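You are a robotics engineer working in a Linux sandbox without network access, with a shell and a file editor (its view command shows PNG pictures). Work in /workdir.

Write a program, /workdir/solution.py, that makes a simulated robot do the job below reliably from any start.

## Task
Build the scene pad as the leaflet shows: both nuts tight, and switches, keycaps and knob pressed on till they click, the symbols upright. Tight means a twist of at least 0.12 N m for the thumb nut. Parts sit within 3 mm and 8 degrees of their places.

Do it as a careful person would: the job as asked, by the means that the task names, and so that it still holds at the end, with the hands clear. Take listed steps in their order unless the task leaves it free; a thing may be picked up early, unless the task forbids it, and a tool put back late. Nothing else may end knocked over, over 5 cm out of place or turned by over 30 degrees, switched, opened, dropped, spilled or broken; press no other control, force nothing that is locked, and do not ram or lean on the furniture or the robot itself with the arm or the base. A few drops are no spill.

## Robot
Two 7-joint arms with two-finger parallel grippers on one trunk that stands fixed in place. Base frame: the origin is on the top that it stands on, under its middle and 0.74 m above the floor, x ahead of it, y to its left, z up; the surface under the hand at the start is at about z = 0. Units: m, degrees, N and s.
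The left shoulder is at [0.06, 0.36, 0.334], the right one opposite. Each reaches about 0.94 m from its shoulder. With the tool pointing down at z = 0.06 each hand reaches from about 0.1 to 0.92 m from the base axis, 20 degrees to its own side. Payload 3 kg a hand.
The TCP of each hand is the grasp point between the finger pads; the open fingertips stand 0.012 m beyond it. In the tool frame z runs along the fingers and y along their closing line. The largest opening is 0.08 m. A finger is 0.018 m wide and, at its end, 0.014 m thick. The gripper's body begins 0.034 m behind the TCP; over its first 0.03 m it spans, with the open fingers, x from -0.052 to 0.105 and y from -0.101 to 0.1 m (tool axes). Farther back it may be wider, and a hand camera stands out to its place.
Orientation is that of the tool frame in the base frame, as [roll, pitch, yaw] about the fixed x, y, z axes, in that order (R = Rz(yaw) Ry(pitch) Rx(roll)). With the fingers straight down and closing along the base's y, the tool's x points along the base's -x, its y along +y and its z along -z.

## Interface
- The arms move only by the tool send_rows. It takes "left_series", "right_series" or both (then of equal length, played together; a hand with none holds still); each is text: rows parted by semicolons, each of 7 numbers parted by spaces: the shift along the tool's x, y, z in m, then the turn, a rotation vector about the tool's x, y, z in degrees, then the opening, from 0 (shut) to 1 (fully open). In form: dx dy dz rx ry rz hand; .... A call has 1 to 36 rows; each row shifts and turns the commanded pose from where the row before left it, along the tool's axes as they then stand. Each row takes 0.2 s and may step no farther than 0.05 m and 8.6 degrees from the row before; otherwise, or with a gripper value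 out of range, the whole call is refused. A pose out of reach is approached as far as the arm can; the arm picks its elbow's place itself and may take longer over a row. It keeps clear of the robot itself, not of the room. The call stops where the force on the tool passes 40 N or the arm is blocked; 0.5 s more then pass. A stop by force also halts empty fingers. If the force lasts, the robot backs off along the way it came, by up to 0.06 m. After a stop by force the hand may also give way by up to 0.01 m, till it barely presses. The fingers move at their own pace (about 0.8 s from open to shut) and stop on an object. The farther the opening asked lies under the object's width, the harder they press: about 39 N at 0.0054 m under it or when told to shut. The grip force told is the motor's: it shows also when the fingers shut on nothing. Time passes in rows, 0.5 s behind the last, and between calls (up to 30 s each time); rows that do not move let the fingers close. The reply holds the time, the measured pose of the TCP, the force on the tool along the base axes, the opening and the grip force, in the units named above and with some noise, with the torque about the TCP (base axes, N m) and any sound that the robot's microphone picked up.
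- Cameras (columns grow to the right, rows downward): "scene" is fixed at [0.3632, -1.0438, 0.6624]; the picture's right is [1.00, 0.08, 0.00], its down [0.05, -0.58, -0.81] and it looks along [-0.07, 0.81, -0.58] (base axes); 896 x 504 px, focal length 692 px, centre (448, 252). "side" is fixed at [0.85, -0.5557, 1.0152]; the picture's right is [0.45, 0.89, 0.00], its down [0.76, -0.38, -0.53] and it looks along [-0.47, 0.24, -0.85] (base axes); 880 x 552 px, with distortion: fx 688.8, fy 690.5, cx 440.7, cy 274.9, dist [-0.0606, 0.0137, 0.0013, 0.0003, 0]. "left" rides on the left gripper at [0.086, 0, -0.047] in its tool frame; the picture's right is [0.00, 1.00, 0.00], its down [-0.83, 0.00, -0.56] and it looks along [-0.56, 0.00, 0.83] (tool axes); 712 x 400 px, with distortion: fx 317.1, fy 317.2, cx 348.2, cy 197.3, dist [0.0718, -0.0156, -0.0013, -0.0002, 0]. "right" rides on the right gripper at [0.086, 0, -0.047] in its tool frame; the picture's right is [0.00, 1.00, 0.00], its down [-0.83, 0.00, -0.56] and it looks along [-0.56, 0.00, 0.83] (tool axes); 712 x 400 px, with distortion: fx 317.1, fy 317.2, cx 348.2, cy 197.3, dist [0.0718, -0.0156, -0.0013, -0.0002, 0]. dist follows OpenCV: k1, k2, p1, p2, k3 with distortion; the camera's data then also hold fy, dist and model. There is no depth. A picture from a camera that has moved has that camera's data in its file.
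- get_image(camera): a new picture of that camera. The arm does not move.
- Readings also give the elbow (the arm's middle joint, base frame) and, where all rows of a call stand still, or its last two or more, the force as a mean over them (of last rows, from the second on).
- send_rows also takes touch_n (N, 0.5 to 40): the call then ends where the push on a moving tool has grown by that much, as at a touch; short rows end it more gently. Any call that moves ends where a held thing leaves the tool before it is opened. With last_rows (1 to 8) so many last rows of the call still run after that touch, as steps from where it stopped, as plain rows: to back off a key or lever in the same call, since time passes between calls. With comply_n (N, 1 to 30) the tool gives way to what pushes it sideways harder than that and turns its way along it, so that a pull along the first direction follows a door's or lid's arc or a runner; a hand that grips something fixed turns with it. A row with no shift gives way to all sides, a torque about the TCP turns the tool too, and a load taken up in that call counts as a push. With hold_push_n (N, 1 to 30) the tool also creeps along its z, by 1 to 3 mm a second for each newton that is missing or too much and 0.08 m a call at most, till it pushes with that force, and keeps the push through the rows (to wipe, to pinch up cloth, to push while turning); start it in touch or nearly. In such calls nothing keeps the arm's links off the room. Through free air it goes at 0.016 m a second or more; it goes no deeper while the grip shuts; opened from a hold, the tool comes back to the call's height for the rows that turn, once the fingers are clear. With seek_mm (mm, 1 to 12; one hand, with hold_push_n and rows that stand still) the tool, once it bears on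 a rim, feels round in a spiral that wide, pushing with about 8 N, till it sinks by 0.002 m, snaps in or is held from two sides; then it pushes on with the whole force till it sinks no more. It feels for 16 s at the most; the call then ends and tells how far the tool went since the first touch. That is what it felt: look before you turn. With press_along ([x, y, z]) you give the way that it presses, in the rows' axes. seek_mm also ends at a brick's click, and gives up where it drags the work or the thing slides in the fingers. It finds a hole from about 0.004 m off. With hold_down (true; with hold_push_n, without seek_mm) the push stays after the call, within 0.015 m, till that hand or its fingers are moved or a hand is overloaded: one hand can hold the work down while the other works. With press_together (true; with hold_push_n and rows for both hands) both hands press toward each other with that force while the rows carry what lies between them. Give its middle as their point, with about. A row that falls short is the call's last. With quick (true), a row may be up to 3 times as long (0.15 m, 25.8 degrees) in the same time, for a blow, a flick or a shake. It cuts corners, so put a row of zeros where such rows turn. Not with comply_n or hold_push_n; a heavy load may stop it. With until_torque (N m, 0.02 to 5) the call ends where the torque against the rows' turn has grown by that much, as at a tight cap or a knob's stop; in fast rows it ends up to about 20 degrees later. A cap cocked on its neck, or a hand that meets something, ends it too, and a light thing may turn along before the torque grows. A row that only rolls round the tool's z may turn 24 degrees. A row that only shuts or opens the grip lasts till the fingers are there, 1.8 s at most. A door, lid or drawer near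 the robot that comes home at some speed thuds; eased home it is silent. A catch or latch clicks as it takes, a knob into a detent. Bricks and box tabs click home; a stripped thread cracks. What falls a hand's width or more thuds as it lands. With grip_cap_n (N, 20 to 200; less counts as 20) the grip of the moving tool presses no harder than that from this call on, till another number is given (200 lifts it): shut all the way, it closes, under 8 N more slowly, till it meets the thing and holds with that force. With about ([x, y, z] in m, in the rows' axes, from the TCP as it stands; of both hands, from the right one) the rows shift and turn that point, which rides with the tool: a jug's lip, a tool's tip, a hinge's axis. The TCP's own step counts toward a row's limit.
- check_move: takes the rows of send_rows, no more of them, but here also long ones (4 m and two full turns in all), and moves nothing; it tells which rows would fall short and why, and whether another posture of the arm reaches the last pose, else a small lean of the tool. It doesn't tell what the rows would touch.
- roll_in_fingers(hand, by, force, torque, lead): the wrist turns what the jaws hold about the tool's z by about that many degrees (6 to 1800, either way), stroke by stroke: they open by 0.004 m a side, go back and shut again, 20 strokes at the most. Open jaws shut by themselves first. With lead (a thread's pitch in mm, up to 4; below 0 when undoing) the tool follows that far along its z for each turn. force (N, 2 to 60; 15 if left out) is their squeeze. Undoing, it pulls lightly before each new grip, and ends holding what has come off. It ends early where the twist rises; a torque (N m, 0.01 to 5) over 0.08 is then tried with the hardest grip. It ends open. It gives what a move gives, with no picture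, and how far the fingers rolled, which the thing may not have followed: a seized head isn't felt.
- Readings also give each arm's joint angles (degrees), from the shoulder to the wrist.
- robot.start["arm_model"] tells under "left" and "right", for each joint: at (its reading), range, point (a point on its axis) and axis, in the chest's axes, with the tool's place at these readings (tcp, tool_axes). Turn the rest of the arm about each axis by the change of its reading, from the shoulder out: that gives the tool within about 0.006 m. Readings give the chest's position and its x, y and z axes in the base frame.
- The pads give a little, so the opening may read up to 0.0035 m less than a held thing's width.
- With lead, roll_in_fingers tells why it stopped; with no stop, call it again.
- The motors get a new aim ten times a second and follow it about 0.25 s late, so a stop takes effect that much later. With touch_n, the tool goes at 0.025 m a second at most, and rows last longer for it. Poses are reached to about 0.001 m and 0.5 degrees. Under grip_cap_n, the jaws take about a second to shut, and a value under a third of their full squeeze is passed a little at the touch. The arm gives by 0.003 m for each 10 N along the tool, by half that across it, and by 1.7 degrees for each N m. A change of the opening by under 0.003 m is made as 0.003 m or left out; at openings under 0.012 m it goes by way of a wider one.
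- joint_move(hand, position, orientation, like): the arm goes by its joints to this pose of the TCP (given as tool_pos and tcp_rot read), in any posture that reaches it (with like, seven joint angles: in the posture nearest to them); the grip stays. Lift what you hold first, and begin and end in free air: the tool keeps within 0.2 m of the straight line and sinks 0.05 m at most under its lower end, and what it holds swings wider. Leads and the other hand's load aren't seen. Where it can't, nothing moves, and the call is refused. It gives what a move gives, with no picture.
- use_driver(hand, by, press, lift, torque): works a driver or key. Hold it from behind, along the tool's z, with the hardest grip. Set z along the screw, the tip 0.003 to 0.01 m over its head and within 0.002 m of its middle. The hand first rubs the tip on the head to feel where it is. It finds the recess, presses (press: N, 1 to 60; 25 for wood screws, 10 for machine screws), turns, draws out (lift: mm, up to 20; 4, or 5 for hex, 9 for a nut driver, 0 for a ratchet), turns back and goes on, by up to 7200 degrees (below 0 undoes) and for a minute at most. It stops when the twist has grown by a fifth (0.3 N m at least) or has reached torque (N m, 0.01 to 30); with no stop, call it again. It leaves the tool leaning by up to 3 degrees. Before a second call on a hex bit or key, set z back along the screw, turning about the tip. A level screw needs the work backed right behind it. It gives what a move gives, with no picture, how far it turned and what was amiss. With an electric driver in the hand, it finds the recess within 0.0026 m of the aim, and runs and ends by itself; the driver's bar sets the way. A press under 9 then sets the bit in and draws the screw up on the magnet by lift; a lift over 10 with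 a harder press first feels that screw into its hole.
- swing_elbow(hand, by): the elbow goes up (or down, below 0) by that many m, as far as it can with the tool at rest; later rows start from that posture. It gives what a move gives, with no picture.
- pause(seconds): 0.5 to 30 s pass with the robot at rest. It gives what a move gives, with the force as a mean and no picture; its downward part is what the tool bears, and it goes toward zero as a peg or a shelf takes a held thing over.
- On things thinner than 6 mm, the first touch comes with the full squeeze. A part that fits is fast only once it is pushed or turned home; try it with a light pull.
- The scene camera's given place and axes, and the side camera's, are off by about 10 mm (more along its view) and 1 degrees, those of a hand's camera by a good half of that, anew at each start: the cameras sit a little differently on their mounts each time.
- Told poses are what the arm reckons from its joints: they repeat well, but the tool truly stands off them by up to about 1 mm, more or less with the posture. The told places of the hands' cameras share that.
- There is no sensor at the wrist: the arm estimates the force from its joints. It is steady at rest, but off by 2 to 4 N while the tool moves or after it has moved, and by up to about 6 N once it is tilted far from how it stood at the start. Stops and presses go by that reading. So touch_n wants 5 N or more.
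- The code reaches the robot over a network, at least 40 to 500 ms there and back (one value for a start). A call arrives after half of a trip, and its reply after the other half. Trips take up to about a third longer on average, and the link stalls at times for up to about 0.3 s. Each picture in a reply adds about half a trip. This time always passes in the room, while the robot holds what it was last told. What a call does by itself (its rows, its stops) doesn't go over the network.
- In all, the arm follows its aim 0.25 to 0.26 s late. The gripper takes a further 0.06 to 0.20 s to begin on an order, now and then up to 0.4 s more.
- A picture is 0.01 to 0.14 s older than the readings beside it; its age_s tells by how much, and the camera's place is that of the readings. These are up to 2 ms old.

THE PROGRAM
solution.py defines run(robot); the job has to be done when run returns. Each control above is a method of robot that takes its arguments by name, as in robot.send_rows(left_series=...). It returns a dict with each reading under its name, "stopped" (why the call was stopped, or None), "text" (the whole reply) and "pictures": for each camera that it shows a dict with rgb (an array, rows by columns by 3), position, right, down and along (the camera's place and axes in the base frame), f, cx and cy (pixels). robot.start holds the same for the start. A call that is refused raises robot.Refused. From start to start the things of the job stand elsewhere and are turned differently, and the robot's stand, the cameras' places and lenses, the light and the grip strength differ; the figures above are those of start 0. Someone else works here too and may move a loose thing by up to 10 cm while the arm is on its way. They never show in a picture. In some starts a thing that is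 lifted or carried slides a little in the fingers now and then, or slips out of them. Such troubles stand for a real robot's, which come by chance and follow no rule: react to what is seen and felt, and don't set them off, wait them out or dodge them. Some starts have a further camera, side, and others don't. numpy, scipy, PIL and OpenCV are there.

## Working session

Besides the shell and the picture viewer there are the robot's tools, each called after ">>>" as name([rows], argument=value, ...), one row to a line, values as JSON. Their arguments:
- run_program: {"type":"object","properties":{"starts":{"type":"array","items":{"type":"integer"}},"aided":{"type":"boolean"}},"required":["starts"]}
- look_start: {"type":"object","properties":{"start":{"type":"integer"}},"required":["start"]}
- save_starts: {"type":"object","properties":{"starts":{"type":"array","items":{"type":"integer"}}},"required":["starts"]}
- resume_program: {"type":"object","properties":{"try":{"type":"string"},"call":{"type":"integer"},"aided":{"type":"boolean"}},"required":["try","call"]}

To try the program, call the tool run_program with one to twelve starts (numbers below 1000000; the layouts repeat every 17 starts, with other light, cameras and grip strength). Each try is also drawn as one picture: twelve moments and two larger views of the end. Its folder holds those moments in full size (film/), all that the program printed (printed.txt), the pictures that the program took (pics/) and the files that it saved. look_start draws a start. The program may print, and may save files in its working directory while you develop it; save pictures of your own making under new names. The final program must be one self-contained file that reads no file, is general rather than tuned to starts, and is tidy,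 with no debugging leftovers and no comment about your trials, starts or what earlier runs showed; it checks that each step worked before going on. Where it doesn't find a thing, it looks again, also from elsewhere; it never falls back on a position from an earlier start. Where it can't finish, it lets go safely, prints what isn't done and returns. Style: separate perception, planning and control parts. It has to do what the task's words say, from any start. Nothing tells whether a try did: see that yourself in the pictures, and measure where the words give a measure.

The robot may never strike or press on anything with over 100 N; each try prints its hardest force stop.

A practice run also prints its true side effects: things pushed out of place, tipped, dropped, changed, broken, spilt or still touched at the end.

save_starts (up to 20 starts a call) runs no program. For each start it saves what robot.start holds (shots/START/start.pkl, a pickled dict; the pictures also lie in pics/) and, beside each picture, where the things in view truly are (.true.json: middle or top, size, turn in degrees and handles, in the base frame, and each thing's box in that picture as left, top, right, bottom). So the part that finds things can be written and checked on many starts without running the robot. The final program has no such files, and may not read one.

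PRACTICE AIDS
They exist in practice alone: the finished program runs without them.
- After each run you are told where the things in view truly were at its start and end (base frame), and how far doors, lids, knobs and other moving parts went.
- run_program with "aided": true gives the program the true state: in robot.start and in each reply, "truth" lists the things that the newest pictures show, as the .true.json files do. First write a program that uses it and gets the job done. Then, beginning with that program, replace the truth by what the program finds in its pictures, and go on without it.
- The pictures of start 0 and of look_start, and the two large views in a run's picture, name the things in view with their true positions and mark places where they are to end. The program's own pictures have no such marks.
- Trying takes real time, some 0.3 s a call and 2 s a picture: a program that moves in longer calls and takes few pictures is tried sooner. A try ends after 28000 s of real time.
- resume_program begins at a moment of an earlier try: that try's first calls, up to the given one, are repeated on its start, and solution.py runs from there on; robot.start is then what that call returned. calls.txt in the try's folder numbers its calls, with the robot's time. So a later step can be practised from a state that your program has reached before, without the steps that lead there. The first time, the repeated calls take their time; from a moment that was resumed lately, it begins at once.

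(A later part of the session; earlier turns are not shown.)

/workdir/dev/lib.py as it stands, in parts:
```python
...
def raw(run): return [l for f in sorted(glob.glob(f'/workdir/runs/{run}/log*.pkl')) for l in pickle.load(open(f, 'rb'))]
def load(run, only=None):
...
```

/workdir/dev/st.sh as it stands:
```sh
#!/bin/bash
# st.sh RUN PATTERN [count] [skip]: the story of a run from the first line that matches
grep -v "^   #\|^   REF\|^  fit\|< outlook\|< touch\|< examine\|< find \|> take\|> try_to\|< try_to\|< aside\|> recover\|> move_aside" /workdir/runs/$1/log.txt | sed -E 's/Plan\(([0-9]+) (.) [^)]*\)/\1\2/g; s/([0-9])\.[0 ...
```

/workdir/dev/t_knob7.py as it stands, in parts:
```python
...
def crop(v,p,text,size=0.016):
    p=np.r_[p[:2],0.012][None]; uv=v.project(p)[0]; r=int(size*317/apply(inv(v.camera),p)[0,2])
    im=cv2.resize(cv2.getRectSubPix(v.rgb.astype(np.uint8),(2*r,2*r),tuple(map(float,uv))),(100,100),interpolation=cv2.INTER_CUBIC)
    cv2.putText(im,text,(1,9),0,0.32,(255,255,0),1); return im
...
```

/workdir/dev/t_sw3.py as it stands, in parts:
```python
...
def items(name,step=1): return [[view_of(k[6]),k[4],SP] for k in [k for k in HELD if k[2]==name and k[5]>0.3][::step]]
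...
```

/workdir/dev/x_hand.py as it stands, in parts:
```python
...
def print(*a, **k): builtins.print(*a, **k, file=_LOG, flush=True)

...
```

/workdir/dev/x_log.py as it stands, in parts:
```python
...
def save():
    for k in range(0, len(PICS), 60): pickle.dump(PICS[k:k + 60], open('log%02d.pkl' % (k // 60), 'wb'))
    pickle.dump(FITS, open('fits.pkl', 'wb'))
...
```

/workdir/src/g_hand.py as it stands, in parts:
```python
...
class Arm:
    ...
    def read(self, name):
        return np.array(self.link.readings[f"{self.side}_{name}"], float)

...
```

>>> run_program(starts=[39,40,41,42,43,44,45,46,48,49,52,53], aided=true)

```text
start 39: the program ran to its end; ended at 2640 s after 1329 calls; force stops 0; side effects: none; picture: runs/048_start39/film.png
truly, at the start (base frame, m): scene pad board middle [0.117, -0.095, 0.012], turned -90.0 degrees; switch plate middle [0.296, 0.035, 0.015], turned -91.0 degrees; thumb nut middle [0.461, -0.039, 0.006], turned 53.0 degrees; thumb nut middle [0.18, 0.123, 0.006], turned -60.0 degrees; key switch middle [0.414, -0.129, 0.008], turned -111.0 degrees; key switch middle [0.199, -0.38, 0.008], turned 108.0 degrees; key switch middle [0.327, -0.375, 0.008], turned 165.0 degrees; key switch middle [0.352, -0.444, 0.008], turned 112.0 degrees; key switch middle [0.424, -0.339, 0.008], turned -159.0 degrees; key switch middle [0.454, -0.255, 0.008], turned -97.0 degrees; record keycap middle [0.364, -0.169, 0.005], turned 87.0 degrees; play keycap middle [0.108, -0.483, 0.005], turned -44.0 degrees; pause keycap middle [0.243, -0.407, 0.005], turned -53.0 degrees; stop keycap middle [0.245, -0.512, 0.005], turned -67.0 degrees; plus keycap middle [0.443, -0.495, 0.005], turned -152.0 degrees;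 minus keycap middle [0.411, -0.072, 0.005], turned -40.0 degrees
truly, at the end (base frame, m): scene pad board middle [0.277, -0.145, 0.024], turned -91.0 degrees; switch plate middle [0.276, -0.145, 0.018], turned -91.0 degrees; thumb nut middle [0.29, -0.075, 0.026], turned -104.0 degrees; thumb nut middle [0.287, -0.215, 0.026], turned 37.0 degrees; key switch middle [0.26, -0.103, 0.023], turned -92.0 degrees; key switch middle [0.259, -0.151, 0.023], turned -1.0 degrees; key switch middle [0.295, -0.104, 0.023], turned -91.0 degrees; key switch middle [0.294, -0.128, 0.023], turned 89.0 degrees; key switch middle [0.259, -0.127, 0.023], turned 89.0 degrees; key switch middle [0.294, -0.152, 0.023], turned 179.0 degrees; record keycap middle [0.295, -0.104, 0.032], turned 179.0 degrees; play keycap middle [0.294, -0.128, 0.032], turned -91.0 degrees; pause keycap middle [0.294, -0.152, 0.032], turned 88.0 degrees; stop keycap middle [0.26, -0.103, 0.032], turned -2.0 degrees; plus keycap middle [0.259, -0.151, 0.032], turned 179.0 degrees; minus keycap middle [0.259, -0.127, 0.032], turned -91.0 degrees
layout about 3
SABOTAGE plate 58 t 201
Setback: the plate slipped out of the fingers.
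ok plate 356
ok minus switch 1539
ok minus cap 2304
SABOTAGE knob table t 2338
Setback: the knob slipped out of the fingers.
ok knob 2633
The scene pad is built.

start 40: the program ran to its end; ended at 2900 s after 1410 calls; force stops 0; side effects: pad knob is still touched; picture: runs/048_start40/film.png
truly, at the start (base frame, m): scene pad board middle [0.13, -0.166, 0.012], turned -98.0 degrees; switch plate middle [0.322, 0.006, 0.015], turned -92.0 degrees; thumb nut middle [0.347, -0.54, 0.006], turned -35.0 degrees; thumb nut middle [0.403, 0.05, 0.006], turned -98.0 degrees; key switch middle [0.094, -0.468, 0.008], turned 42.0 degrees; key switch middle [0.376, -0.432, 0.008], turned -113.0 degrees; key switch middle [0.306, -0.518, 0.008], turned -14.0 degrees; key switch middle [0.203, -0.414, 0.008], turned -42.0 degrees; key switch middle [0.402, -0.535, 0.008], turned -12.0 degrees; key switch middle [0.456, -0.507, 0.008], turned 111.0 degrees; record keycap middle [0.24, -0.543, 0.005], turned -154.0 degrees; play keycap middle [0.158, -0.588, 0.005], turned -101.0 degrees; pause keycap middle [0.331, -0.408, 0.005], turned 27.0 degrees; stop keycap middle [0.205, -0.148, 0.005], turned -59.0 degrees; plus keycap middle [0.186, -0.295, 0.005], turned 105.0 degrees; minus keycap middle [0.272, -0.418, 0.005], turned 103.0 degrees
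truly, at the end (base frame, m): scene pad board middle [0.277, -0.247, 0.024], turned -92.0 degrees; switch plate middle [0.275, -0.247, 0.018], turned -92.0 degrees; thumb nut middle [0.29, -0.178, 0.026], turned -89.0 degrees; thumb nut middle [0.285, -0.318, 0.026], turned -149.0 degrees; key switch middle [0.293, -0.253, 0.023], turned 88.0 degrees; key switch middle [0.259, -0.204, 0.023], turned -2.0 degrees; key switch middle [0.259, -0.228, 0.023], turned 88.0 degrees; key switch middle [0.294, -0.205, 0.023], turned -92.0 degrees; key switch middle [0.258, -0.252, 0.023], turned 88.0 degrees; key switch middle [0.294, -0.229, 0.023], turned 88.0 degrees; record keycap middle [0.294, -0.205, 0.032], turned -92.0 degrees; play keycap middle [0.294, -0.229, 0.032], turned -93.0 degrees; pause keycap middle [0.293, -0.253, 0.032], turned -93.0 degrees; stop keycap middle [0.259, -0.204, 0.032], turned -92.0 degrees; plus keycap middle [0.259, -0.228, 0.032], turned -92.0 degrees; minus keycap middle [0.258, -0.252, 0.032], turned 88.0 degrees
layout about 5
SABOTAGE plate -55 t 258
Setback: the plate slipped out of the fingers.
Setback: the pad wasn't where it had been.
ok plate 437
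Setback: the switch isn't where it was.
ok minus switch 1975
ok minus cap 2723
TIME LIMIT

start 41: the program ran to its end; ended at 1763 s after 1072 calls; force stops 0; side effects: none; picture: runs/048_start41/film.png
truly, at the start (base frame, m): scene pad board middle [0.155, 0.129, 0.012], turned -154.0 degrees; switch plate middle [0.394, 0.084, 0.015], turned -85.0 degrees; thumb nut middle [0.377, -0.43, 0.006], turned -163.0 degrees; thumb nut middle [0.119, -0.198, 0.006], turned 72.0 degrees; key switch middle [0.195, -0.161, 0.008], turned 14.0 degrees; key switch middle [0.29, -0.012, 0.008], turned -17.0 degrees; key switch middle [0.071, -0.181, 0.008], turned 39.0 degrees; key switch middle [0.282, -0.398, 0.008], turned 129.0 degrees; key switch middle [0.513, -0.462, 0.008], turned 39.0 degrees; key switch middle [0.294, -0.337, 0.008], turned -99.0 degrees; record keycap middle [0.314, -0.298, 0.005], turned 176.0 degrees; play keycap middle [0.197, -0.214, 0.005], turned 79.0 degrees; pause keycap middle [0.128, -0.251, 0.005], turned -96.0 degrees; stop keycap middle [0.388, -0.195, 0.005], turned -29.0 degrees; plus keycap middle [0.256, -0.287, 0.005], turned 24.0 degrees; minus keycap middle [0.452, -0.176, 0.005], turned 18.0 degrees
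truly, at the end (base frame, m): scene pad board middle [0.274, -0.146, 0.024], turned -91.0 degrees; switch plate middle [0.274, -0.146, 0.018], turned -91.0 degrees; thumb nut middle [0.285, -0.216, 0.026], turned -94.0 degrees; thumb nut middle [0.287, -0.076, 0.026], turned 83.0 degrees; key switch middle [0.257, -0.104, 0.023], turned -1.0 degrees; key switch middle [0.256, -0.128, 0.023], turned -1.0 degrees; key switch middle [0.256, -0.152, 0.023], turned -1.0 degrees; key switch middle [0.291, -0.128, 0.023], turned -1.0 degrees; key switch middle [0.291, -0.152, 0.023], turned 89.0 degrees; record keycap middle [0.292, -0.104, 0.032], turned 179.0 degrees; play keycap middle [0.291, -0.128, 0.032], turned -91.0 degrees; pause keycap middle [0.291, -0.152, 0.032], turned -91.0 degrees; stop keycap middle [0.257, -0.104, 0.032], turned -91.0 degrees; plus keycap middle [0.256, -0.128, 0.032], turned 89.0 degrees; minus keycap middle [0.256, -0.152, 0.032], turned -91.0 degrees; volume knob middle [0.273, -0.184, 0.035], turned -26.0 degrees
layout about 5
Setback: the board slipped out of the fingers.
SABOTAGE plate -55 t 225
Setback: the plate slipped out of the fingers.
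ok plate 271
ok minus switch 1172
Trying another way, as the left hand can't get at the pause this way.
Trying another way, as the left hand can't get at the pause this way.
Trying another way, as the left hand can't get at the pause this way.
ok minus cap 1567
SABOTAGE knob table t 1598
Setback: the knob slipped out of the fingers.
Setback: the knob isn't where it was.
ok knob 1757
The scene pad is built.

start 42: the program ran to its end; ended at 2159 s after 1172 calls; force stops 0; side effects: none; picture: runs/048_start42/film.png
truly, at the start (base frame, m): scene pad board middle [0.202, 0.273, 0.012], turned -151.0 degrees; switch plate middle [0.5, 0.325, 0.015], turned -102.0 degrees; thumb nut middle [0.284, 0.318, 0.006], turned 59.0 degrees; thumb nut middle [0.178, 0.069, 0.006], turned -123.0 degrees; key switch middle [0.117, 0.013, 0.008], turned -58.0 degrees; key switch middle [0.12, 0.063, 0.008], turned 178.0 degrees; key switch middle [0.256, -0.072, 0.008], turned 169.0 degrees; key switch middle [0.357, 0.104, 0.008], turned 116.0 degrees; key switch middle [0.228, 0.03, 0.008], turned -44.0 degrees; key switch middle [0.072, 0.078, 0.008], turned 100.0 degrees; record keycap middle [0.44, 0.168, 0.005], turned 4.0 degrees; play keycap middle [-0.031, 0.104, 0.005], turned -67.0 degrees; pause keycap middle [0.129, -0.065, 0.005], turned -140.0 degrees; stop keycap middle [0.286, 0.041, 0.005], turned 87.0 degrees; plus keycap middle [0.469, 0.126, 0.005], turned -127.0 degrees; minus keycap middle [0.158, 0.129, 0.005], turned 101.0 degrees
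truly, at the end (base frame, m): scene pad board middle [0.297, 0.189, 0.024], turned -135.0 degrees; switch plate middle [0.297, 0.19, 0.018], turned -135.0 degrees; thumb nut middle [0.354, 0.23, 0.026], turned 54.0 degrees; thumb nut middle [0.256, 0.131, 0.026], turned -138.0 degrees; key switch middle [0.28, 0.198, 0.023], turned 45.0 degrees; key switch middle [0.297, 0.215, 0.023], turned 135.0 degrees; key switch middle [0.305, 0.173, 0.023], turned -135.0 degrees; key switch middle [0.339, 0.207, 0.023], turned 135.0 degrees; key switch middle [0.314, 0.232, 0.023], turned -45.0 degrees; key switch middle [0.322, 0.19, 0.023], turned 45.0 degrees; record keycap middle [0.339, 0.207, 0.032], turned 45.0 degrees; play keycap middle [0.322, 0.19, 0.032], turned -134.0 degrees; pause keycap middle [0.305, 0.173, 0.032], turned 45.0 degrees; stop keycap middle [0.314, 0.232, 0.032], turned 135.0 degrees; plus keycap middle [0.297, 0.215, 0.032], turned -45.0 degrees; minus keycap middle [0.28, 0.198, 0.032], turned 45.0 degrees
layout about 8
Setback: the free spot is taken.
ok plate 301
Trying another way, as the fingers missed the nut.
ok minus switch 1484
ok minus cap 2026
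SABOTAGE knob hover t 2056
Setback: the knob slipped out of the fingers.
ok knob 2152
The scene pad is built.

start 43: the program ran to its end; ended at 2902 s after 1333 calls; force stops 2, the hardest at 40 N; side effects: pad knob is still touched; picture: runs/048_start43/film.png
truly, at the start (base frame, m): scene pad board middle [0.07, 0.146, 0.012], turned 97.0 degrees; switch plate middle [0.363, 0.225, 0.015], turned -72.0 degrees; thumb nut middle [0.255, -0.164, 0.006], turned -44.0 degrees; thumb nut middle [0.165, -0.189, 0.006], turned -163.0 degrees; key switch middle [0.057, -0.205, 0.008], turned -146.0 degrees; key switch middle [0.301, -0.175, 0.008], turned 133.0 degrees; key switch middle [0.371, -0.141, 0.008], turned 27.0 degrees; key switch middle [0.131, -0.264, 0.008], turned -165.0 degrees; key switch middle [0.373, -0.102, 0.008], turned -18.0 degrees; record keycap middle [0.113, -0.041, 0.005], turned -157.0 degrees; play keycap middle [0.399, -0.204, 0.005], turned -105.0 degrees; pause keycap middle [0.268, -0.24, 0.005], turned -145.0 degrees; stop keycap middle [0.143, -0.001, 0.005], turned 0.0 degrees; plus keycap middle [0.087, -0.082, 0.005], turned 142.0 degrees; minus keycap middle [0.251, -0.401, 0.005], turned 71.0 degrees; volume knob middle [0.154, -0.074, 0.008], turned 25.0 degrees
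truly, at the end (base frame, m): scene pad board middle [0.225, -0.001, 0.024], turned -91.0 degrees; switch plate middle [0.225, -0.002, 0.018], turned -91.0 degrees; thumb nut middle [0.238, 0.068, 0.026], turned -93.0 degrees; thumb nut middle [0.235, -0.072, 0.026], turned -179.0 degrees; key switch middle [0.243, 0.039, 0.023], turned -1.0 degrees; record keycap middle [0.243, 0.039, 0.032], turned 180.0 degrees; play keycap middle [0.243, 0.015, 0.032], turned -91.0 degrees; pause keycap middle [0.242, -0.009, 0.032], turned -91.0 degrees; stop keycap middle [0.208, 0.04, 0.032], turned 90.0 degrees; plus keycap middle [0.208, 0.016, 0.032], turned 89.0 degrees; minus keycap middle [0.207, -0.008, 0.032], turned 89.0 degrees; volume knob middle [0.224, -0.042, 0.045], turned -8.0 degrees; scene pad base middle [0.225, -0.002, 0.017], turned -91.0 degrees; parts rest middle [0.319, 0.211, 0.006], turned -72.0 degrees; leaflet middle [0.557, -0.018, 0.133], turned -83.0 degrees
layout about 9
Setback: the place of the plate is out of reach.
ok plate 351
Trying another way, as the left hand can't get at the switch this way.
Trying another way, as the left hand can't get at the switch this way.
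Setback: the switch isn't where it was.
Setback: the switch slipped out of the fingers.
ok minus switch 1542
Setback: the plus slipped out of the fingers.
Setback: a part lies astray on the pad.
Setback: a part lies astray on the pad.
ok minus cap 2665
TIME LIMIT

start 44: the program ran to its end; ended at 1 s after 1 calls; force stops 1, the hardest at 40 N; side effects: none; picture: runs/048_start44/film.png
truly, at the start (base frame, m): scene pad board middle [0.194, 0.253, 0.016], turned 168.0 degrees; switch plate middle [0.323, 0.208, 0.015], turned -116.0 degrees; thumb nut middle [0.332, 0.069, 0.006], turned 174.0 degrees; thumb nut middle [0.027, -0.161, 0.006], turned -148.0 degrees; key switch middle [0.071, -0.169, 0.008], turned 129.0 degrees; key switch middle [0.131, -0.271, 0.008], turned -152.0 degrees; key switch middle [0.348, -0.305, 0.008], turned 162.0 degrees; key switch middle [0.048, 0.073, 0.008], turned -149.0 degrees; key switch middle [0.362, -0.37, 0.008], turned 118.0 degrees; key switch middle [0.4, 0.072, 0.008], turned -132.0 degrees; record keycap middle [0.211, -0.198, 0.005], turned -107.0 degrees; play keycap middle [0.117, 0.054, 0.005], turned 167.0 degrees; pause keycap middle [0.238, -0.371, 0.005], turned 57.0 degrees; stop keycap middle [0.131, -0.022, 0.005], turned 87.0 degrees; plus keycap middle [0.179, -0.148, 0.005], turned 171.0 degrees; minus keycap middle [0.169, -0.216, 0.005], turned 39.0 degrees
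truly, at the end (base frame, m): scene pad board middle [0.194, 0.253, 0.016], turned 168.0 degrees; switch plate middle [0.323, 0.208, 0.015], turned -116.0 degrees; thumb nut middle [0.332, 0.069, 0.006], turned 174.0 degrees; thumb nut middle [0.027, -0.161, 0.006], turned -148.0 degrees; key switch middle [0.071, -0.169, 0.008], turned 129.0 degrees; key switch middle [0.131, -0.271, 0.008], turned -152.0 degrees; key switch middle [0.348, -0.305, 0.008], turned 162.0 degrees; key switch middle [0.048, 0.073, 0.008], turned -149.0 degrees; key switch middle [0.362, -0.37, 0.008], turned 118.0 degrees; key switch middle [0.4, 0.072, 0.008], turned -132.0 degrees; record keycap middle [0.211, -0.198, 0.005], turned -107.0 degrees; play keycap middle [0.117, 0.054, 0.005], turned 167.0 degrees; pause keycap middle [0.238, -0.371, 0.005], turned 57.0 degrees; stop keycap middle [0.131, -0.022, 0.005], turned 87.0 degrees; plus keycap middle [0.179, -0.148, 0.005], turned 171.0 degrees; minus keycap middle [0.169, -0.216, 0.005], turned 39.0 degrees
layout about 12
Giving up: the left hand was stopped on its way.
Not done: board, plate, left nut, right nut, record switch, play switch, pause switch, stop switch, plus switch, minus switch, record cap, play cap, pause cap, stop cap, plus cap, minus cap, knob.

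start 45: the program ran to its end; ended at 2188 s after 1252 calls; force stops 0; side effects: none; picture: runs/048_start45/film.png
truly, at the start (base frame, m): scene pad board middle [0.078, -0.175, 0.012], turned 69.0 degrees; switch plate middle [0.21, 0.054, 0.015], turned -30.0 degrees; thumb nut middle [0.207, -0.124, 0.006], turned 117.0 degrees; thumb nut middle [0.258, -0.46, 0.006], turned 159.0 degrees; key switch middle [0.248, -0.263, 0.008], turned 161.0 degrees; key switch middle [0.373, -0.375, 0.008], turned -39.0 degrees; key switch middle [0.458, -0.472, 0.008], turned -137.0 degrees; key switch middle [0.315, -0.355, 0.008], turned -150.0 degrees; key switch middle [0.276, -0.288, 0.008], turned 10.0 degrees; key switch middle [0.544, -0.282, 0.008], turned -59.0 degrees; record keycap middle [0.409, -0.477, 0.005], turned 32.0 degrees; play keycap middle [0.391, -0.175, 0.005], turned 51.0 degrees; pause keycap middle [0.491, -0.408, 0.005], turned -59.0 degrees; stop keycap middle [0.496, -0.175, 0.005], turned -124.0 degrees; plus keycap middle [0.481, -0.245, 0.005], turned 82.0 degrees; minus keycap middle [0.188, -0.217, 0.005], turned -180.0 degrees
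truly, at the end (base frame, m): scene pad board middle [0.296, -0.19, 0.024], turned -46.0 degrees; switch plate middle [0.295, -0.19, 0.018], turned -46.0 degrees; thumb nut middle [0.256, -0.131, 0.026], turned -160.0 degrees; thumb nut middle [0.352, -0.232, 0.026], turned 72.0 degrees; key switch middle [0.279, -0.148, 0.023], turned -46.0 degrees; key switch middle [0.27, -0.189, 0.023], turned -136.0 degrees; key switch middle [0.312, -0.183, 0.023], turned 44.0 degrees; key switch middle [0.295, -0.165, 0.023], turned 134.0 degrees; key switch middle [0.253, -0.172, 0.023], turned 44.0 degrees; key switch middle [0.287, -0.207, 0.023], turned 134.0 degrees; record keycap middle [0.279, -0.148, 0.032], turned -136.0 degrees; play keycap middle [0.295, -0.165, 0.032], turned -46.0 degrees; pause keycap middle [0.312, -0.183, 0.032], turned -46.0 degrees; stop keycap middle [0.253, -0.172, 0.032], turned -46.0 degrees; plus keycap middle [0.27, -0.189, 0.032], turned 44.0 degrees; minus keycap middle [0.287, -0.207, 0.032], turned 134.0 degrees
layout about 2
ok plate 192
Setback: the nut isn't where it was.
ok minus switch 1303
ok minus cap 1758
SABOTAGE knob table t 1846
Setback: the knob slipped out of the fingers.
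ok knob 2182
The scene pad is built.

start 46: the program ran to its end; ended at 2242 s after 1223 calls; force stops 2, the hardest at 40 N; side effects: none; picture: runs/048_start46/film.png
truly, at the start (base frame, m): scene pad board middle [0.066, 0.212, 0.012], turned -153.0 degrees; switch plate middle [0.286, 0.228, 0.015], turned -88.0 degrees; thumb nut middle [0.259, -0.267, 0.006], turned 157.0 degrees; thumb nut middle [0.204, -0.306, 0.006], turned 109.0 degrees; key switch middle [0.083, -0.083, 0.008], turned 100.0 degrees; key switch middle [0.123, -0.062, 0.008], turned -73.0 degrees; key switch middle [0.064, 0.052, 0.008], turned 24.0 degrees; key switch middle [0.322, -0.198, 0.008], turned -61.0 degrees; key switch middle [0.253, -0.178, 0.008], turned -29.0 degrees; key switch middle [0.038, -0.199, 0.008], turned -11.0 degrees; record keycap middle [0.267, -0.224, 0.005], turned -87.0 degrees; play keycap middle [0.321, -0.04, 0.005], turned 93.0 degrees; pause keycap middle [0.247, -0.36, 0.005], turned -7.0 degrees; stop keycap middle [0.267, -0.131, 0.005], turned 14.0 degrees; plus keycap middle [0.361, -0.229, 0.005], turned 42.0 degrees; minus keycap middle [0.313, -0.321, 0.005], turned -115.0 degrees
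truly, at the end (base frame, m): scene pad board middle [0.223, 0.006, 0.024], turned -94.0 degrees; switch plate middle [0.222, 0.006, 0.018], turned -94.0 degrees; thumb nut middle [0.24, 0.075, 0.026], turned 164.0 degrees; thumb nut middle [0.23, -0.064, 0.026], turned -35.0 degrees; key switch middle [0.241, 0.023, 0.023], turned -94.0 degrees; key switch middle [0.204, 0.001, 0.023], turned -4.0 degrees; key switch middle [0.239, -0.001, 0.023], turned -4.0 degrees; key switch middle [0.206, 0.025, 0.023], turned 176.0 degrees; record keycap middle [0.243, 0.047, 0.032], turned -94.0 degrees; play keycap middle [0.241, 0.023, 0.032], turned -94.0 degrees; pause keycap middle [0.239, -0.001, 0.032], turned 85.0 degrees; stop keycap middle [0.208, 0.049, 0.032], turned -4.0 degrees; plus keycap middle [0.206, 0.025, 0.032], turned -4.0 degrees; minus keycap middle [0.204, 0.001, 0.032], turned -94.0 degrees; volume knob middle [0.22, -0.032, 0.035], turned -47.0 degrees
layout about 2
ok plate 237
Setback: the left nut doesn't get tight.
Setback: the switch isn't where it was.
ok minus switch 1641
ok minus cap 1950
SABOTAGE knob table t 1979
Setback: the knob slipped out of the fingers.
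ok knob 2236
The scene pad is built.

start 48: the program ran to its end; ended at 288 s after 209 calls; force stops 0; side effects: none; picture: runs/048_start48/film.png
truly, at the start (base frame, m): scene pad board middle [0.184, 0.051, 0.022], turned -121.0 degrees; switch plate middle [0.31, 0.058, 0.015], turned -85.0 degrees; thumb nut middle [0.294, -0.379, 0.006], turned -91.0 degrees; thumb nut middle [0.391, 0.002, 0.006], turned -133.0 degrees; key switch middle [0.351, -0.07, 0.008], turned -151.0 degrees; key switch middle [0.346, -0.329, 0.008], turned 44.0 degrees; key switch middle [0.178, -0.077, 0.008], turned -30.0 degrees; key switch middle [0.357, -0.381, 0.008], turned -143.0 degrees; key switch middle [0.075, -0.211, 0.008], turned -1.0 degrees; record keycap middle [0.364, -0.134, 0.005], turned -80.0 degrees; play keycap middle [0.432, -0.392, 0.005], turned 91.0 degrees; pause keycap middle [0.345, -0.244, 0.005], turned -57.0 degrees; stop keycap middle [0.114, -0.255, 0.005], turned 84.0 degrees; plus keycap middle [0.354, -0.468, 0.005], turned 92.0 degrees; minus keycap middle [0.108, -0.168, 0.005], turned -69.0 degrees; volume knob middle [0.261, -0.461, 0.008], turned -26.0 degrees
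truly, at the end (base frame, m): scene pad board middle [0.276, -0.149, 0.024], turned -90.0 degrees; switch plate middle [0.381, -0.15, 0.011], turned -88.0 degrees; thumb nut middle [0.294, -0.379, 0.006], turned -91.0 degrees; thumb nut middle [0.391, 0.002, 0.006], turned -133.0 degrees; key switch middle [0.351, -0.07, 0.007], turned -151.0 degrees; key switch middle [0.346, -0.329, 0.008], turned 44.0 degrees; key switch middle [0.178, -0.077, 0.008], turned -30.0 degrees; key switch middle [0.357, -0.381, 0.008], turned -143.0 degrees; key switch middle [0.075, -0.211, 0.008], turned -1.0 degrees; record keycap middle [0.377, -0.132, 0.005], turned -80.0 degrees; play keycap middle [0.432, -0.392, 0.005], turned 91.0 degrees; pause keycap middle [0.386, 0.07, 0.005], turned 90.0 degrees; stop keycap middle [0.114, -0.255, 0.005], turned 84.0 degrees; plus keycap middle [0.354, -0.468, 0.005], turned 92.0 degrees; minus keycap middle [0.108, -0.168, 0.005], turned -69.0 degrees; volume knob middle [0.261, -0.461, 0.008], turned -26.0 degrees
layout about 7
SABOTAGE plate 68 t 171
Setback: the plate slipped out of the fingers.
Setback: a part lies out of reach.
Setback: a part lies out of reach.
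Setback: a part lies out of reach.
Setback: a part lies out of reach.
Setback: a part lies out of reach.
Setback: a part lies out of reach.
Setback: a part lies out of reach.
Setback: a part lies out of reach.
Setback: a part lies out of reach.
Giving up: a part lies out of reach.
Not done: plate, left nut, right nut, record switch, play switch, pause switch, stop switch, plus switch, minus switch, record cap, play cap, pause cap, stop cap, plus cap, minus cap, knob.

start 49: the program ran to its end; ended at 2514 s after 1485 calls; force stops 0; side effects: none; picture: runs/048_start49/film.png
truly, at the start (base frame, m): scene pad board middle [0.316, 0.431, 0.017], turned -166.0 degrees; switch plate middle [0.458, 0.341, 0.015], turned -166.0 degrees; thumb nut middle [0.06, 0.235, 0.006], turned 98.0 degrees; thumb nut middle [0.129, 0.151, 0.006], turned -57.0 degrees; key switch middle [0.305, -0.093, 0.008], turned 131.0 degrees; key switch middle [0.082, 0.1, 0.008], turned -129.0 degrees; key switch middle [0.264, -0.118, 0.008], turned -96.0 degrees; key switch middle [0.18, 0.025, 0.008], turned -58.0 degrees; key switch middle [0.425, 0.193, 0.008], turned 131.0 degrees; key switch middle [0.224, 0.244, 0.008], turned 162.0 degrees; record keycap middle [0.146, -0.037, 0.005], turned 165.0 degrees; play keycap middle [0.02, 0.111, 0.005], turned 145.0 degrees; pause keycap middle [0.393, 0.125, 0.005], turned 86.0 degrees; stop keycap middle [0.231, 0.318, 0.005], turned -21.0 degrees; plus keycap middle [0.128, 0.081, 0.005], turned -15.0 degrees; minus keycap middle [0.097, 0.007, 0.005], turned -151.0 degrees
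truly, at the end (base frame, m): scene pad board middle [0.302, 0.195, 0.024], turned -135.0 degrees; switch plate middle [0.301, 0.196, 0.018], turned -135.0 degrees; thumb nut middle [0.26, 0.138, 0.026], turned 49.0 degrees; thumb nut middle [0.36, 0.237, 0.026], turned -86.0 degrees; key switch middle [0.301, 0.221, 0.023], turned 135.0 degrees; key switch middle [0.309, 0.18, 0.023], turned 45.0 degrees; key switch middle [0.284, 0.204, 0.023], turned -135.0 degrees; key switch middle [0.318, 0.238, 0.023], turned -45.0 degrees; key switch middle [0.326, 0.196, 0.023], turned 44.0 degrees; key switch middle [0.343, 0.213, 0.023], turned 45.0 degrees; record keycap middle [0.343, 0.213, 0.032], turned 44.0 degrees; play keycap middle [0.326, 0.196, 0.032], turned -135.0 degrees; pause keycap middle [0.309, 0.18, 0.032], turned -136.0 degrees; stop keycap middle [0.318, 0.238, 0.032], turned 44.0 degrees; plus keycap middle [0.301, 0.221, 0.032], turned -45.0 degrees; minus keycap middle [0.284, 0.204, 0.032], turned -136.0 degrees
layout about 15
SABOTAGE plate 68 t 249
Setback: the plate slipped out of the fingers.
ok plate 329
ok minus switch 1266
ok minus cap 1760
SABOTAGE knob table t 1795
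Setback: the knob slipped out of the fingers.
Setback: a part lies out of reach.
Setback: a part lies out of reach.
Setback: a part lies out of reach.
Setback: a part lies out of reach.
Setback: the knob isn't where it was.
Setback: the knob isn't where it was.
Setback: a part lies out of reach.
Setback: the knob isn't where it was.
Setback: a part lies out of reach.
Giving up: a part lies out of reach.
Not done: knob.

start 52: the program ran to its end; ended at 2077 s after 1230 calls; force stops 0; side effects: none; picture: runs/048_start52/film.png
truly, at the start (base frame, m): scene pad board middle [0.281, 0.378, 0.012], turned 52.0 degrees; switch plate middle [0.5, 0.301, 0.015], turned -134.0 degrees; thumb nut middle [0.325, 0.075, 0.006], turned -156.0 degrees; thumb nut middle [0.174, 0.118, 0.006], turned 171.0 degrees; key switch middle [0.375, 0.085, 0.008], turned 2.0 degrees; key switch middle [0.269, -0.013, 0.008], turned 82.0 degrees; key switch middle [0.112, 0.059, 0.008], turned -19.0 degrees; key switch middle [0.374, -0.107, 0.008], turned -153.0 degrees; key switch middle [0.213, -0.16, 0.008], turned -15.0 degrees; key switch middle [0.201, 0.23, 0.008], turned -178.0 degrees; record keycap middle [0.385, 0.286, 0.005], turned -98.0 degrees; play keycap middle [0.172, -0.02, 0.005], turned -25.0 degrees; pause keycap middle [0.144, -0.055, 0.005], turned -37.0 degrees; stop keycap middle [0.209, -0.055, 0.005], turned 101.0 degrees; plus keycap middle [0.398, 0.187, 0.005], turned 166.0 degrees; minus keycap middle [0.198, 0.303, 0.005], turned -107.0 degrees
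truly, at the end (base frame, m): scene pad board middle [0.298, 0.193, 0.024], turned -134.0 degrees; switch plate middle [0.297, 0.194, 0.018], turned -134.0 degrees; thumb nut middle [0.355, 0.235, 0.026], turned -47.0 degrees; thumb nut middle [0.257, 0.135, 0.026], turned 135.0 degrees; key switch middle [0.306, 0.178, 0.023], turned -44.0 degrees; key switch middle [0.314, 0.237, 0.023], turned 46.0 degrees; key switch middle [0.322, 0.195, 0.023], turned 46.0 degrees; key switch middle [0.339, 0.212, 0.023], turned -134.0 degrees; record keycap middle [0.339, 0.212, 0.032], turned -134.0 degrees; play keycap middle [0.322, 0.195, 0.032], turned -135.0 degrees; pause keycap middle [0.306, 0.178, 0.032], turned -134.0 degrees; stop keycap middle [0.314, 0.237, 0.032], turned 45.0 degrees; plus keycap middle [0.297, 0.22, 0.032], turned -135.0 degrees; minus keycap middle [0.281, 0.202, 0.032], turned 46.0 degrees; volume knob middle [0.272, 0.166, 0.035], turned 117.0 degrees; tied cable coil middle [0.537, -0.254, 0.72], turned -135.0 degrees
layout about 15
SABOTAGE plate 68 t 196
Setback: the plate slipped out of the fingers.
ok plate 270
Setback: the switch isn't where it was.
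ok minus switch 1308
ok minus cap 1745
SABOTAGE knob table t 1818
Setback: the knob slipped out of the fingers.
ok knob 2071
The scene pad is built.

start 53: the program ran to its end; ended at 2578 s after 1218 calls; force stops 0; side effects: none; picture: runs/048_start53/film.png
truly, at the start (base frame, m): scene pad board middle [0.162, 0.097, 0.012], turned 126.0 degrees; switch plate middle [0.396, 0.053, 0.015], turned -97.0 degrees; thumb nut middle [0.361, -0.128, 0.006], turned 57.0 degrees; thumb nut middle [0.152, -0.181, 0.006], turned 160.0 degrees; key switch middle [0.055, -0.121, 0.008], turned 6.0 degrees; key switch middle [0.21, -0.261, 0.008], turned -79.0 degrees; key switch middle [0.423, -0.143, 0.008], turned -106.0 degrees; key switch middle [0.195, -0.162, 0.008], turned -18.0 degrees; key switch middle [0.266, -0.37, 0.008], turned -110.0 degrees; key switch middle [0.204, -0.198, 0.008], turned -80.0 degrees; record keycap middle [0.153, -0.262, 0.005], turned 172.0 degrees; play keycap middle [0.324, -0.429, 0.005], turned 5.0 degrees; pause keycap middle [0.101, -0.117, 0.005], turned -40.0 degrees; stop keycap middle [0.409, -0.196, 0.005], turned -161.0 degrees; plus keycap middle [0.225, -0.484, 0.005], turned -136.0 degrees; minus keycap middle [0.333, -0.319, 0.005], turned 127.0 degrees
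truly, at the end (base frame, m): scene pad board middle [0.275, -0.149, 0.024], turned -92.0 degrees; switch plate middle [0.274, -0.149, 0.018], turned -91.0 degrees; thumb nut middle [0.289, -0.078, 0.026], turned 24.0 degrees; thumb nut middle [0.285, -0.218, 0.026], turned 133.0 degrees; key switch middle [0.257, -0.13, 0.023], turned -1.0 degrees; key switch middle [0.293, -0.107, 0.023], turned -1.0 degrees; key switch middle [0.292, -0.155, 0.023], turned 179.0 degrees; key switch middle [0.292, -0.131, 0.023], turned -1.0 degrees; key switch middle [0.415, -0.1, 0.008], turned -79.0 degrees; key switch middle [0.258, -0.106, 0.023], turned -91.0 degrees; record keycap middle [0.153, -0.262, 0.005], turned 172.0 degrees; play keycap middle [0.324, -0.429, 0.005], turned 5.0 degrees; pause keycap middle [0.101, -0.117, 0.005], turned -40.0 degrees; stop keycap middle [0.409, -0.196, 0.005], turned -161.0 degrees; plus keycap middle [0.225, -0.484, 0.005], turned -136.0 degrees; minus keycap middle [0.333, -0.319, 0.005], turned 127.0 degrees
layout about 0
Setback: the board slipped out of the fingers.
Trying another way, as the fingers missed the board.
Trying another way, as the fingers missed the board.
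Setback: the plate doesn't lie flat.
ok plate 568
Trying another way, as the fingers met something at the nut.
Setback: the switch isn't where it was.
Setback: the switch isn't where it was.
Setback: the switch isn't where it was.
Setback: the switch isn't where it was.
Setback: the switch slipped out of the fingers.
Setback: no switch was found.
Giving up: no switch was found.
Not done: minus switch, record cap, play cap, pause cap, stop cap, plus cap, minus cap, knob.
```

```bash
cd /workdir && ls -d runs/048* | tr '\n' ' '; echo; echo "--- 44"; head -c 1500 runs/048_start44/log.txt; echo; head -5 runs/048_start44/calls.txt | cut -c1-400
```

```text
runs/048_start39 runs/048_start40 runs/048_start41 runs/048_start42 runs/048_start43 runs/048_start44 runs/048_start45 runs/048_start46 runs/048_start48 runs/048_start49 runs/048_start52 runs/048_start53 
--- 44
> get_bearings () 
   #1 1.2 l 3 rows  [674.4, 48.2, 319.3] [-180.0, -0.2, -180.0] q [23, 26, 5, 84, -2, 70, 28]  F [-0.6, -0.2, -0.2] Mz -0.11 gap 80.1 stopped in row 3 (left hand): the force on the tool passed its limit at 40 N (the readings are from after the stop); the commanded pose is now the measured one
! SETBACK in get_bearings the left hand was stopped on its way

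1 1.2 s send_rows
```

```bash
cd /workdir && bash dev/st.sh 048_start53 "mount (minus switch" 70 | grep -v "> find \|> mount\|next_to" | cut -c1-72 | paste - - | cut -c1-150
```

```text
> portray_pad () 	> examine (switch, [184 -415 0 | 0]) 
  d switch 168 [183 -419 0 | -9] 0.84/70	< to_seat ()
< out_of_corner (80r, 86r, 89r)	> set_down ([372 -90 0 | 88]) 
! SETBACK in set_down the switch slipped out of the fingers	> clear_pad (minus switch) 
> find_stray () 	  STRAY 167 172 None
< clear_pad False	> examine (switch, [407 -194 0 | 0]) 
  d switch 173 [410 -193 -0 | 19] 0.27/70	  d switch/fallen0 173 [411 -198 -0 | -87] 0.30/83
  d switch/fallen1 173 [406 -193 0 | 18] 0.21/75	  d switch/fallen2 173 [413 -191 0 | 18] 0.29/72
  d switch 174 [400 -183 -0 | 19] 0.00/55	  d switch/fallen0 174 [411 -195 0 | 44] 0.26/87
  d switch/fallen1 174 [407 -194 0 | 19] 0.41/81	  d switch/fallen2 174 [409 -196 0 | 23] 0.24/84
> examine (switch, [151 -259 0 | 0]) 	  d switch 175 [149 -259 -0 | 81] 0.31/69
  d switch/fallen0 175 [152 -256 -0 | -168] 0.28/82	  d switch/fallen1 175 [154 -264 0 | -129] 0.28/88
  d switch/fallen2 175 [160 -254 -0 | -7] 0.32/71	  d switch 176 [156 -262 0 | 39] 0.00/40
  d switch/fallen0 176 [152 -260 0 | 96] 0.40/86	  d switch/fallen1 176 [152 -261 0 | -7] 0.44/81
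  d switch/fallen2 176 [152 -261 0 | 81] 0.45/82	> examine (switch, [208 -330 0 | 0]) 
  d switch 177 [206 -336 -0 | 43] 0.23/70	  d switch/fallen0 177 [213 -329 -0 | 30] 0.36/73
  d switch/fallen1 177 [204 -343 0 | -125] 0.36/84	  d switch/fallen2 177 [217 -327 0 | 6] 0.34/71
  d switch 178 [207 -336 -0 | 60] 0.22/55	  d switch/fallen0 178 [214 -332 0 | 152] 0.43/84
  d switch/fallen1 178 [211 -330 -0 | 24] 0.40/82	  d switch/fallen2 178 [214 -328 -0 | 33] 0.30/84
> examine (switch, [415 -97 0 | 0]) 	  d switch 180 [410 -100 -0 | 6] 0.34/70
  d switch/fallen0 180 [418 -100 0 | 11] 0.37/78	  d switch/fallen1 180 [424 -97 0 | 13] 0.35/83
  d switch/fallen2 180 [414 -95 -0 | 10] 0.28/81	  d switch 181 [410 -100 0 | 10] 0.29/69
  d switch/fallen0 181 [416 -98 -0 | 6] 0.49/86	  d switch/fallen1 181 [426 -99 -0 | 106] 0.20/81
  d switch/fallen2 181 [416 -96 0 | 77] 0.26/82	> examine (switch, [423 94 0 | 0]) 
  d switch 182 [412 99 0 | -6] 0.17/54	> examine (switch, [283 112 0 | 0]) 
  d switch 183 [286 115 -0 | 82] 0.12/70	  d switch/fallen0 183 [284 128 -0 | -97] 0.23/87
  d switch/fallen1 183 [280 130 -0 | -16] 0.23/74	  d switch/fallen2 183 [280 130 -0 | 82] 0.30/84
  d switch 184 [291 112 -0 | 82] 0.21/55	  d switch/fallen0 184 [287 129 -0 | -21] 0.24/87
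  d switch/fallen1 184 [282 129 0 | -3] 0.19/81	  d switch/fallen2 184 [293 128 -0 | 82] 0.17/82
> examine (switch, [355 54 0 | 0]) 	  d switch 186 [362 38 0 | 2] 0.00/70
```

```bash
cd /workdir && ls runs/048_start44 runs/048_start44/pics runs/048_start44/film | head -40; python - <<'E'
from PIL import Image
im=Image.open('/workdir/runs/048_start44/film.png'); print(im.size)
E
```

```text
runs/048_start44:
calls.txt
film
film.png
fits.pkl
log.txt
pics
printed.txt
solution.py

runs/048_start44/film:
00_0s.png
01_0s.png
02_0s.png
03_0s.png
04_0s.png
05_0s.png
06_1s.png
07_1s.png
08_1s.png
09_1s.png
10_1s.png
11_1s.png

runs/048_start44/pics:
000_left.json
000_left.png
000_right.json
000_right.png
000_scene.json
000_scene.png
(1280, 1000)
```

>>> look_start(start=44)

```text
time_s: 0.0
left_tool_pos: [0.6748, 0.048, 0.2752]
left_tcp_rot: [-180.0, 0.0, 180.0]
left_force: [0.0, 0.0, 0.0]
left_moment: [0.0, 0.0, 0.0]
left_finger_gap: 0.0801
left_finger_force: 0.0
left_joint angles: [23.1, 27.8, 4.7, 88.1, -2.4, 64.2, 28.3]
left_elbow: [0.2601, 0.2669, 0.575]
right_tool_pos: [0.4674, -0.4828, 0.2965]
right_tcp_rot: [-179.9, -0.1, -179.7]
right_force: [0.0, 0.0, 0.0]
right_moment: [0.0, 0.0, 0.0]
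right_finger_gap: 0.0801
right_finger_force: 0.0
right_joint angles: [-17.8, -18.7, 1.0, 144.2, 0.3, 54.6, -17.3]
right_elbow: [0.0389, -0.3521, 0.6599]
chest position: [0.0001, -0.0001, 0.3339]
chest axes: [[1.0, 0.0004, 0.0], [-0.0004, 1.0, 0.0], [0.0, 0.0, 1.0]]
head pan, tilt: [-5.4, 66.7]
pictures: runs/049_start44/pics/000_scene.png, runs/049_start44/pics/000_right.png, runs/049_start44/pics/000_left.png
```

View /workdir/runs/048_start44/film.png

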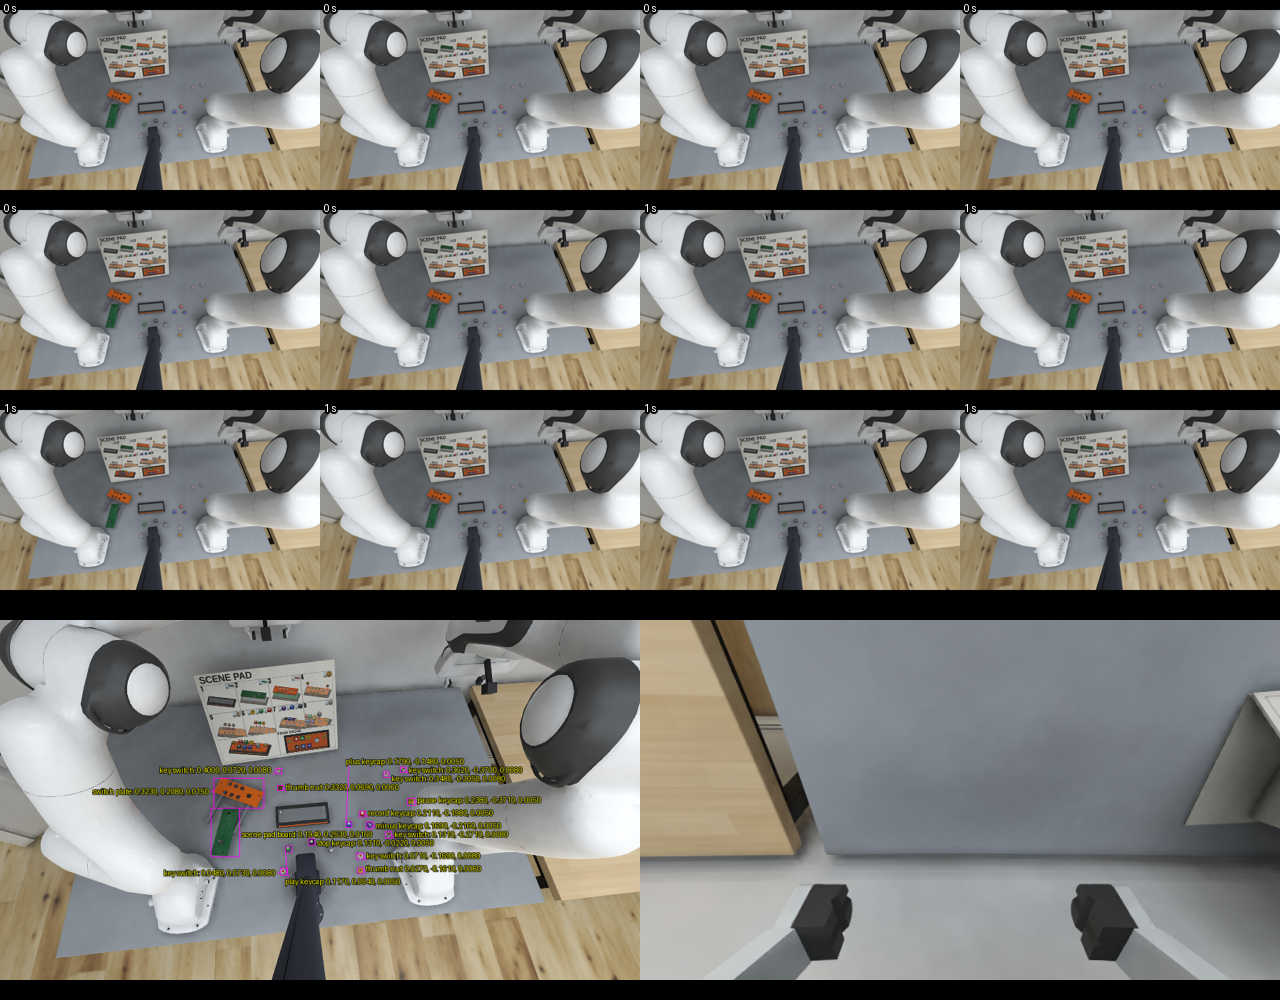

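View /workdir/runs/048_start44/pics/000_scene.png

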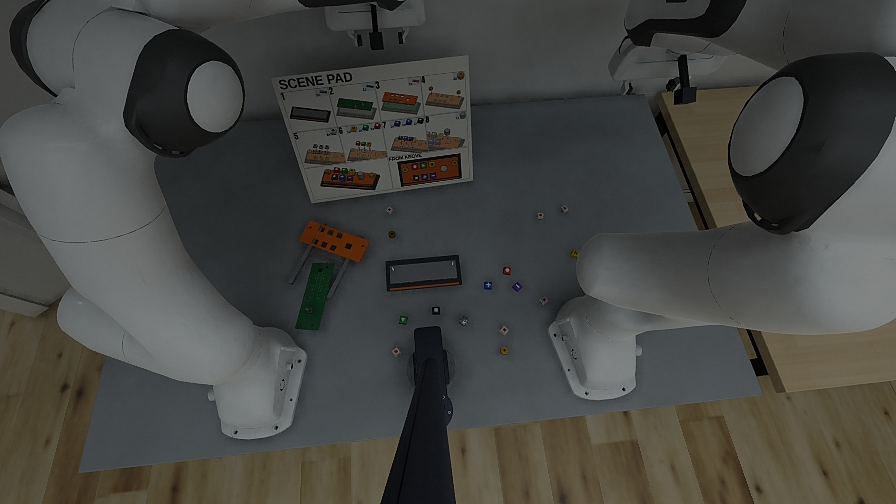

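```bash
cd /workdir && grep -l "cable coil" shots/*/pics/*.true.json | head; python - <<'E'
import json,glob,collections
C=collections.defaultdict(list)
for f in glob.glob('/workdir/shots/*/pics/*.true.json'):
    d=json.load(open(f)); things=d if isinstance(d,list) else d.get('things',d)
    for t in things:
        if 'centre' in t and t['centre'][2]>0.05: C[t['name']].append((f.split('/')[3],t['centre']))
for k,v in C.items(): print(k,len(v),v[:3])
E
python - <<'E'
exec(open('/workdir/dev/lib.py').read())
import os,collections
C=collections.defaultdict(list)
for d in sorted(glob.glob('/workdir/runs/04[678]_start*')):
    run=os.path.basename(d)
    for n,l in enumerate(raw(run)):
        for t in l.get('truth') or []:
            if t['centre'][2]>0.2 and len(C[run,t['name']])<1: C[run,t['name']].append((n,t['centre']))
for k,v in C.items():
    if v: print(k,v)
E
python - <<'E'
from PIL import Image
im=Image.open('/workdir/runs/048_start52/film.png').crop((0,600,1280,1000)); im.save('/workdir/tmp/v.png')
E
```

```text
leaflet 14 [('9', [0.557, -0.018, 0.133]), ('9', [0.557, -0.018, 0.133]), ('9', [0.557, -0.018, 0.133])]
```

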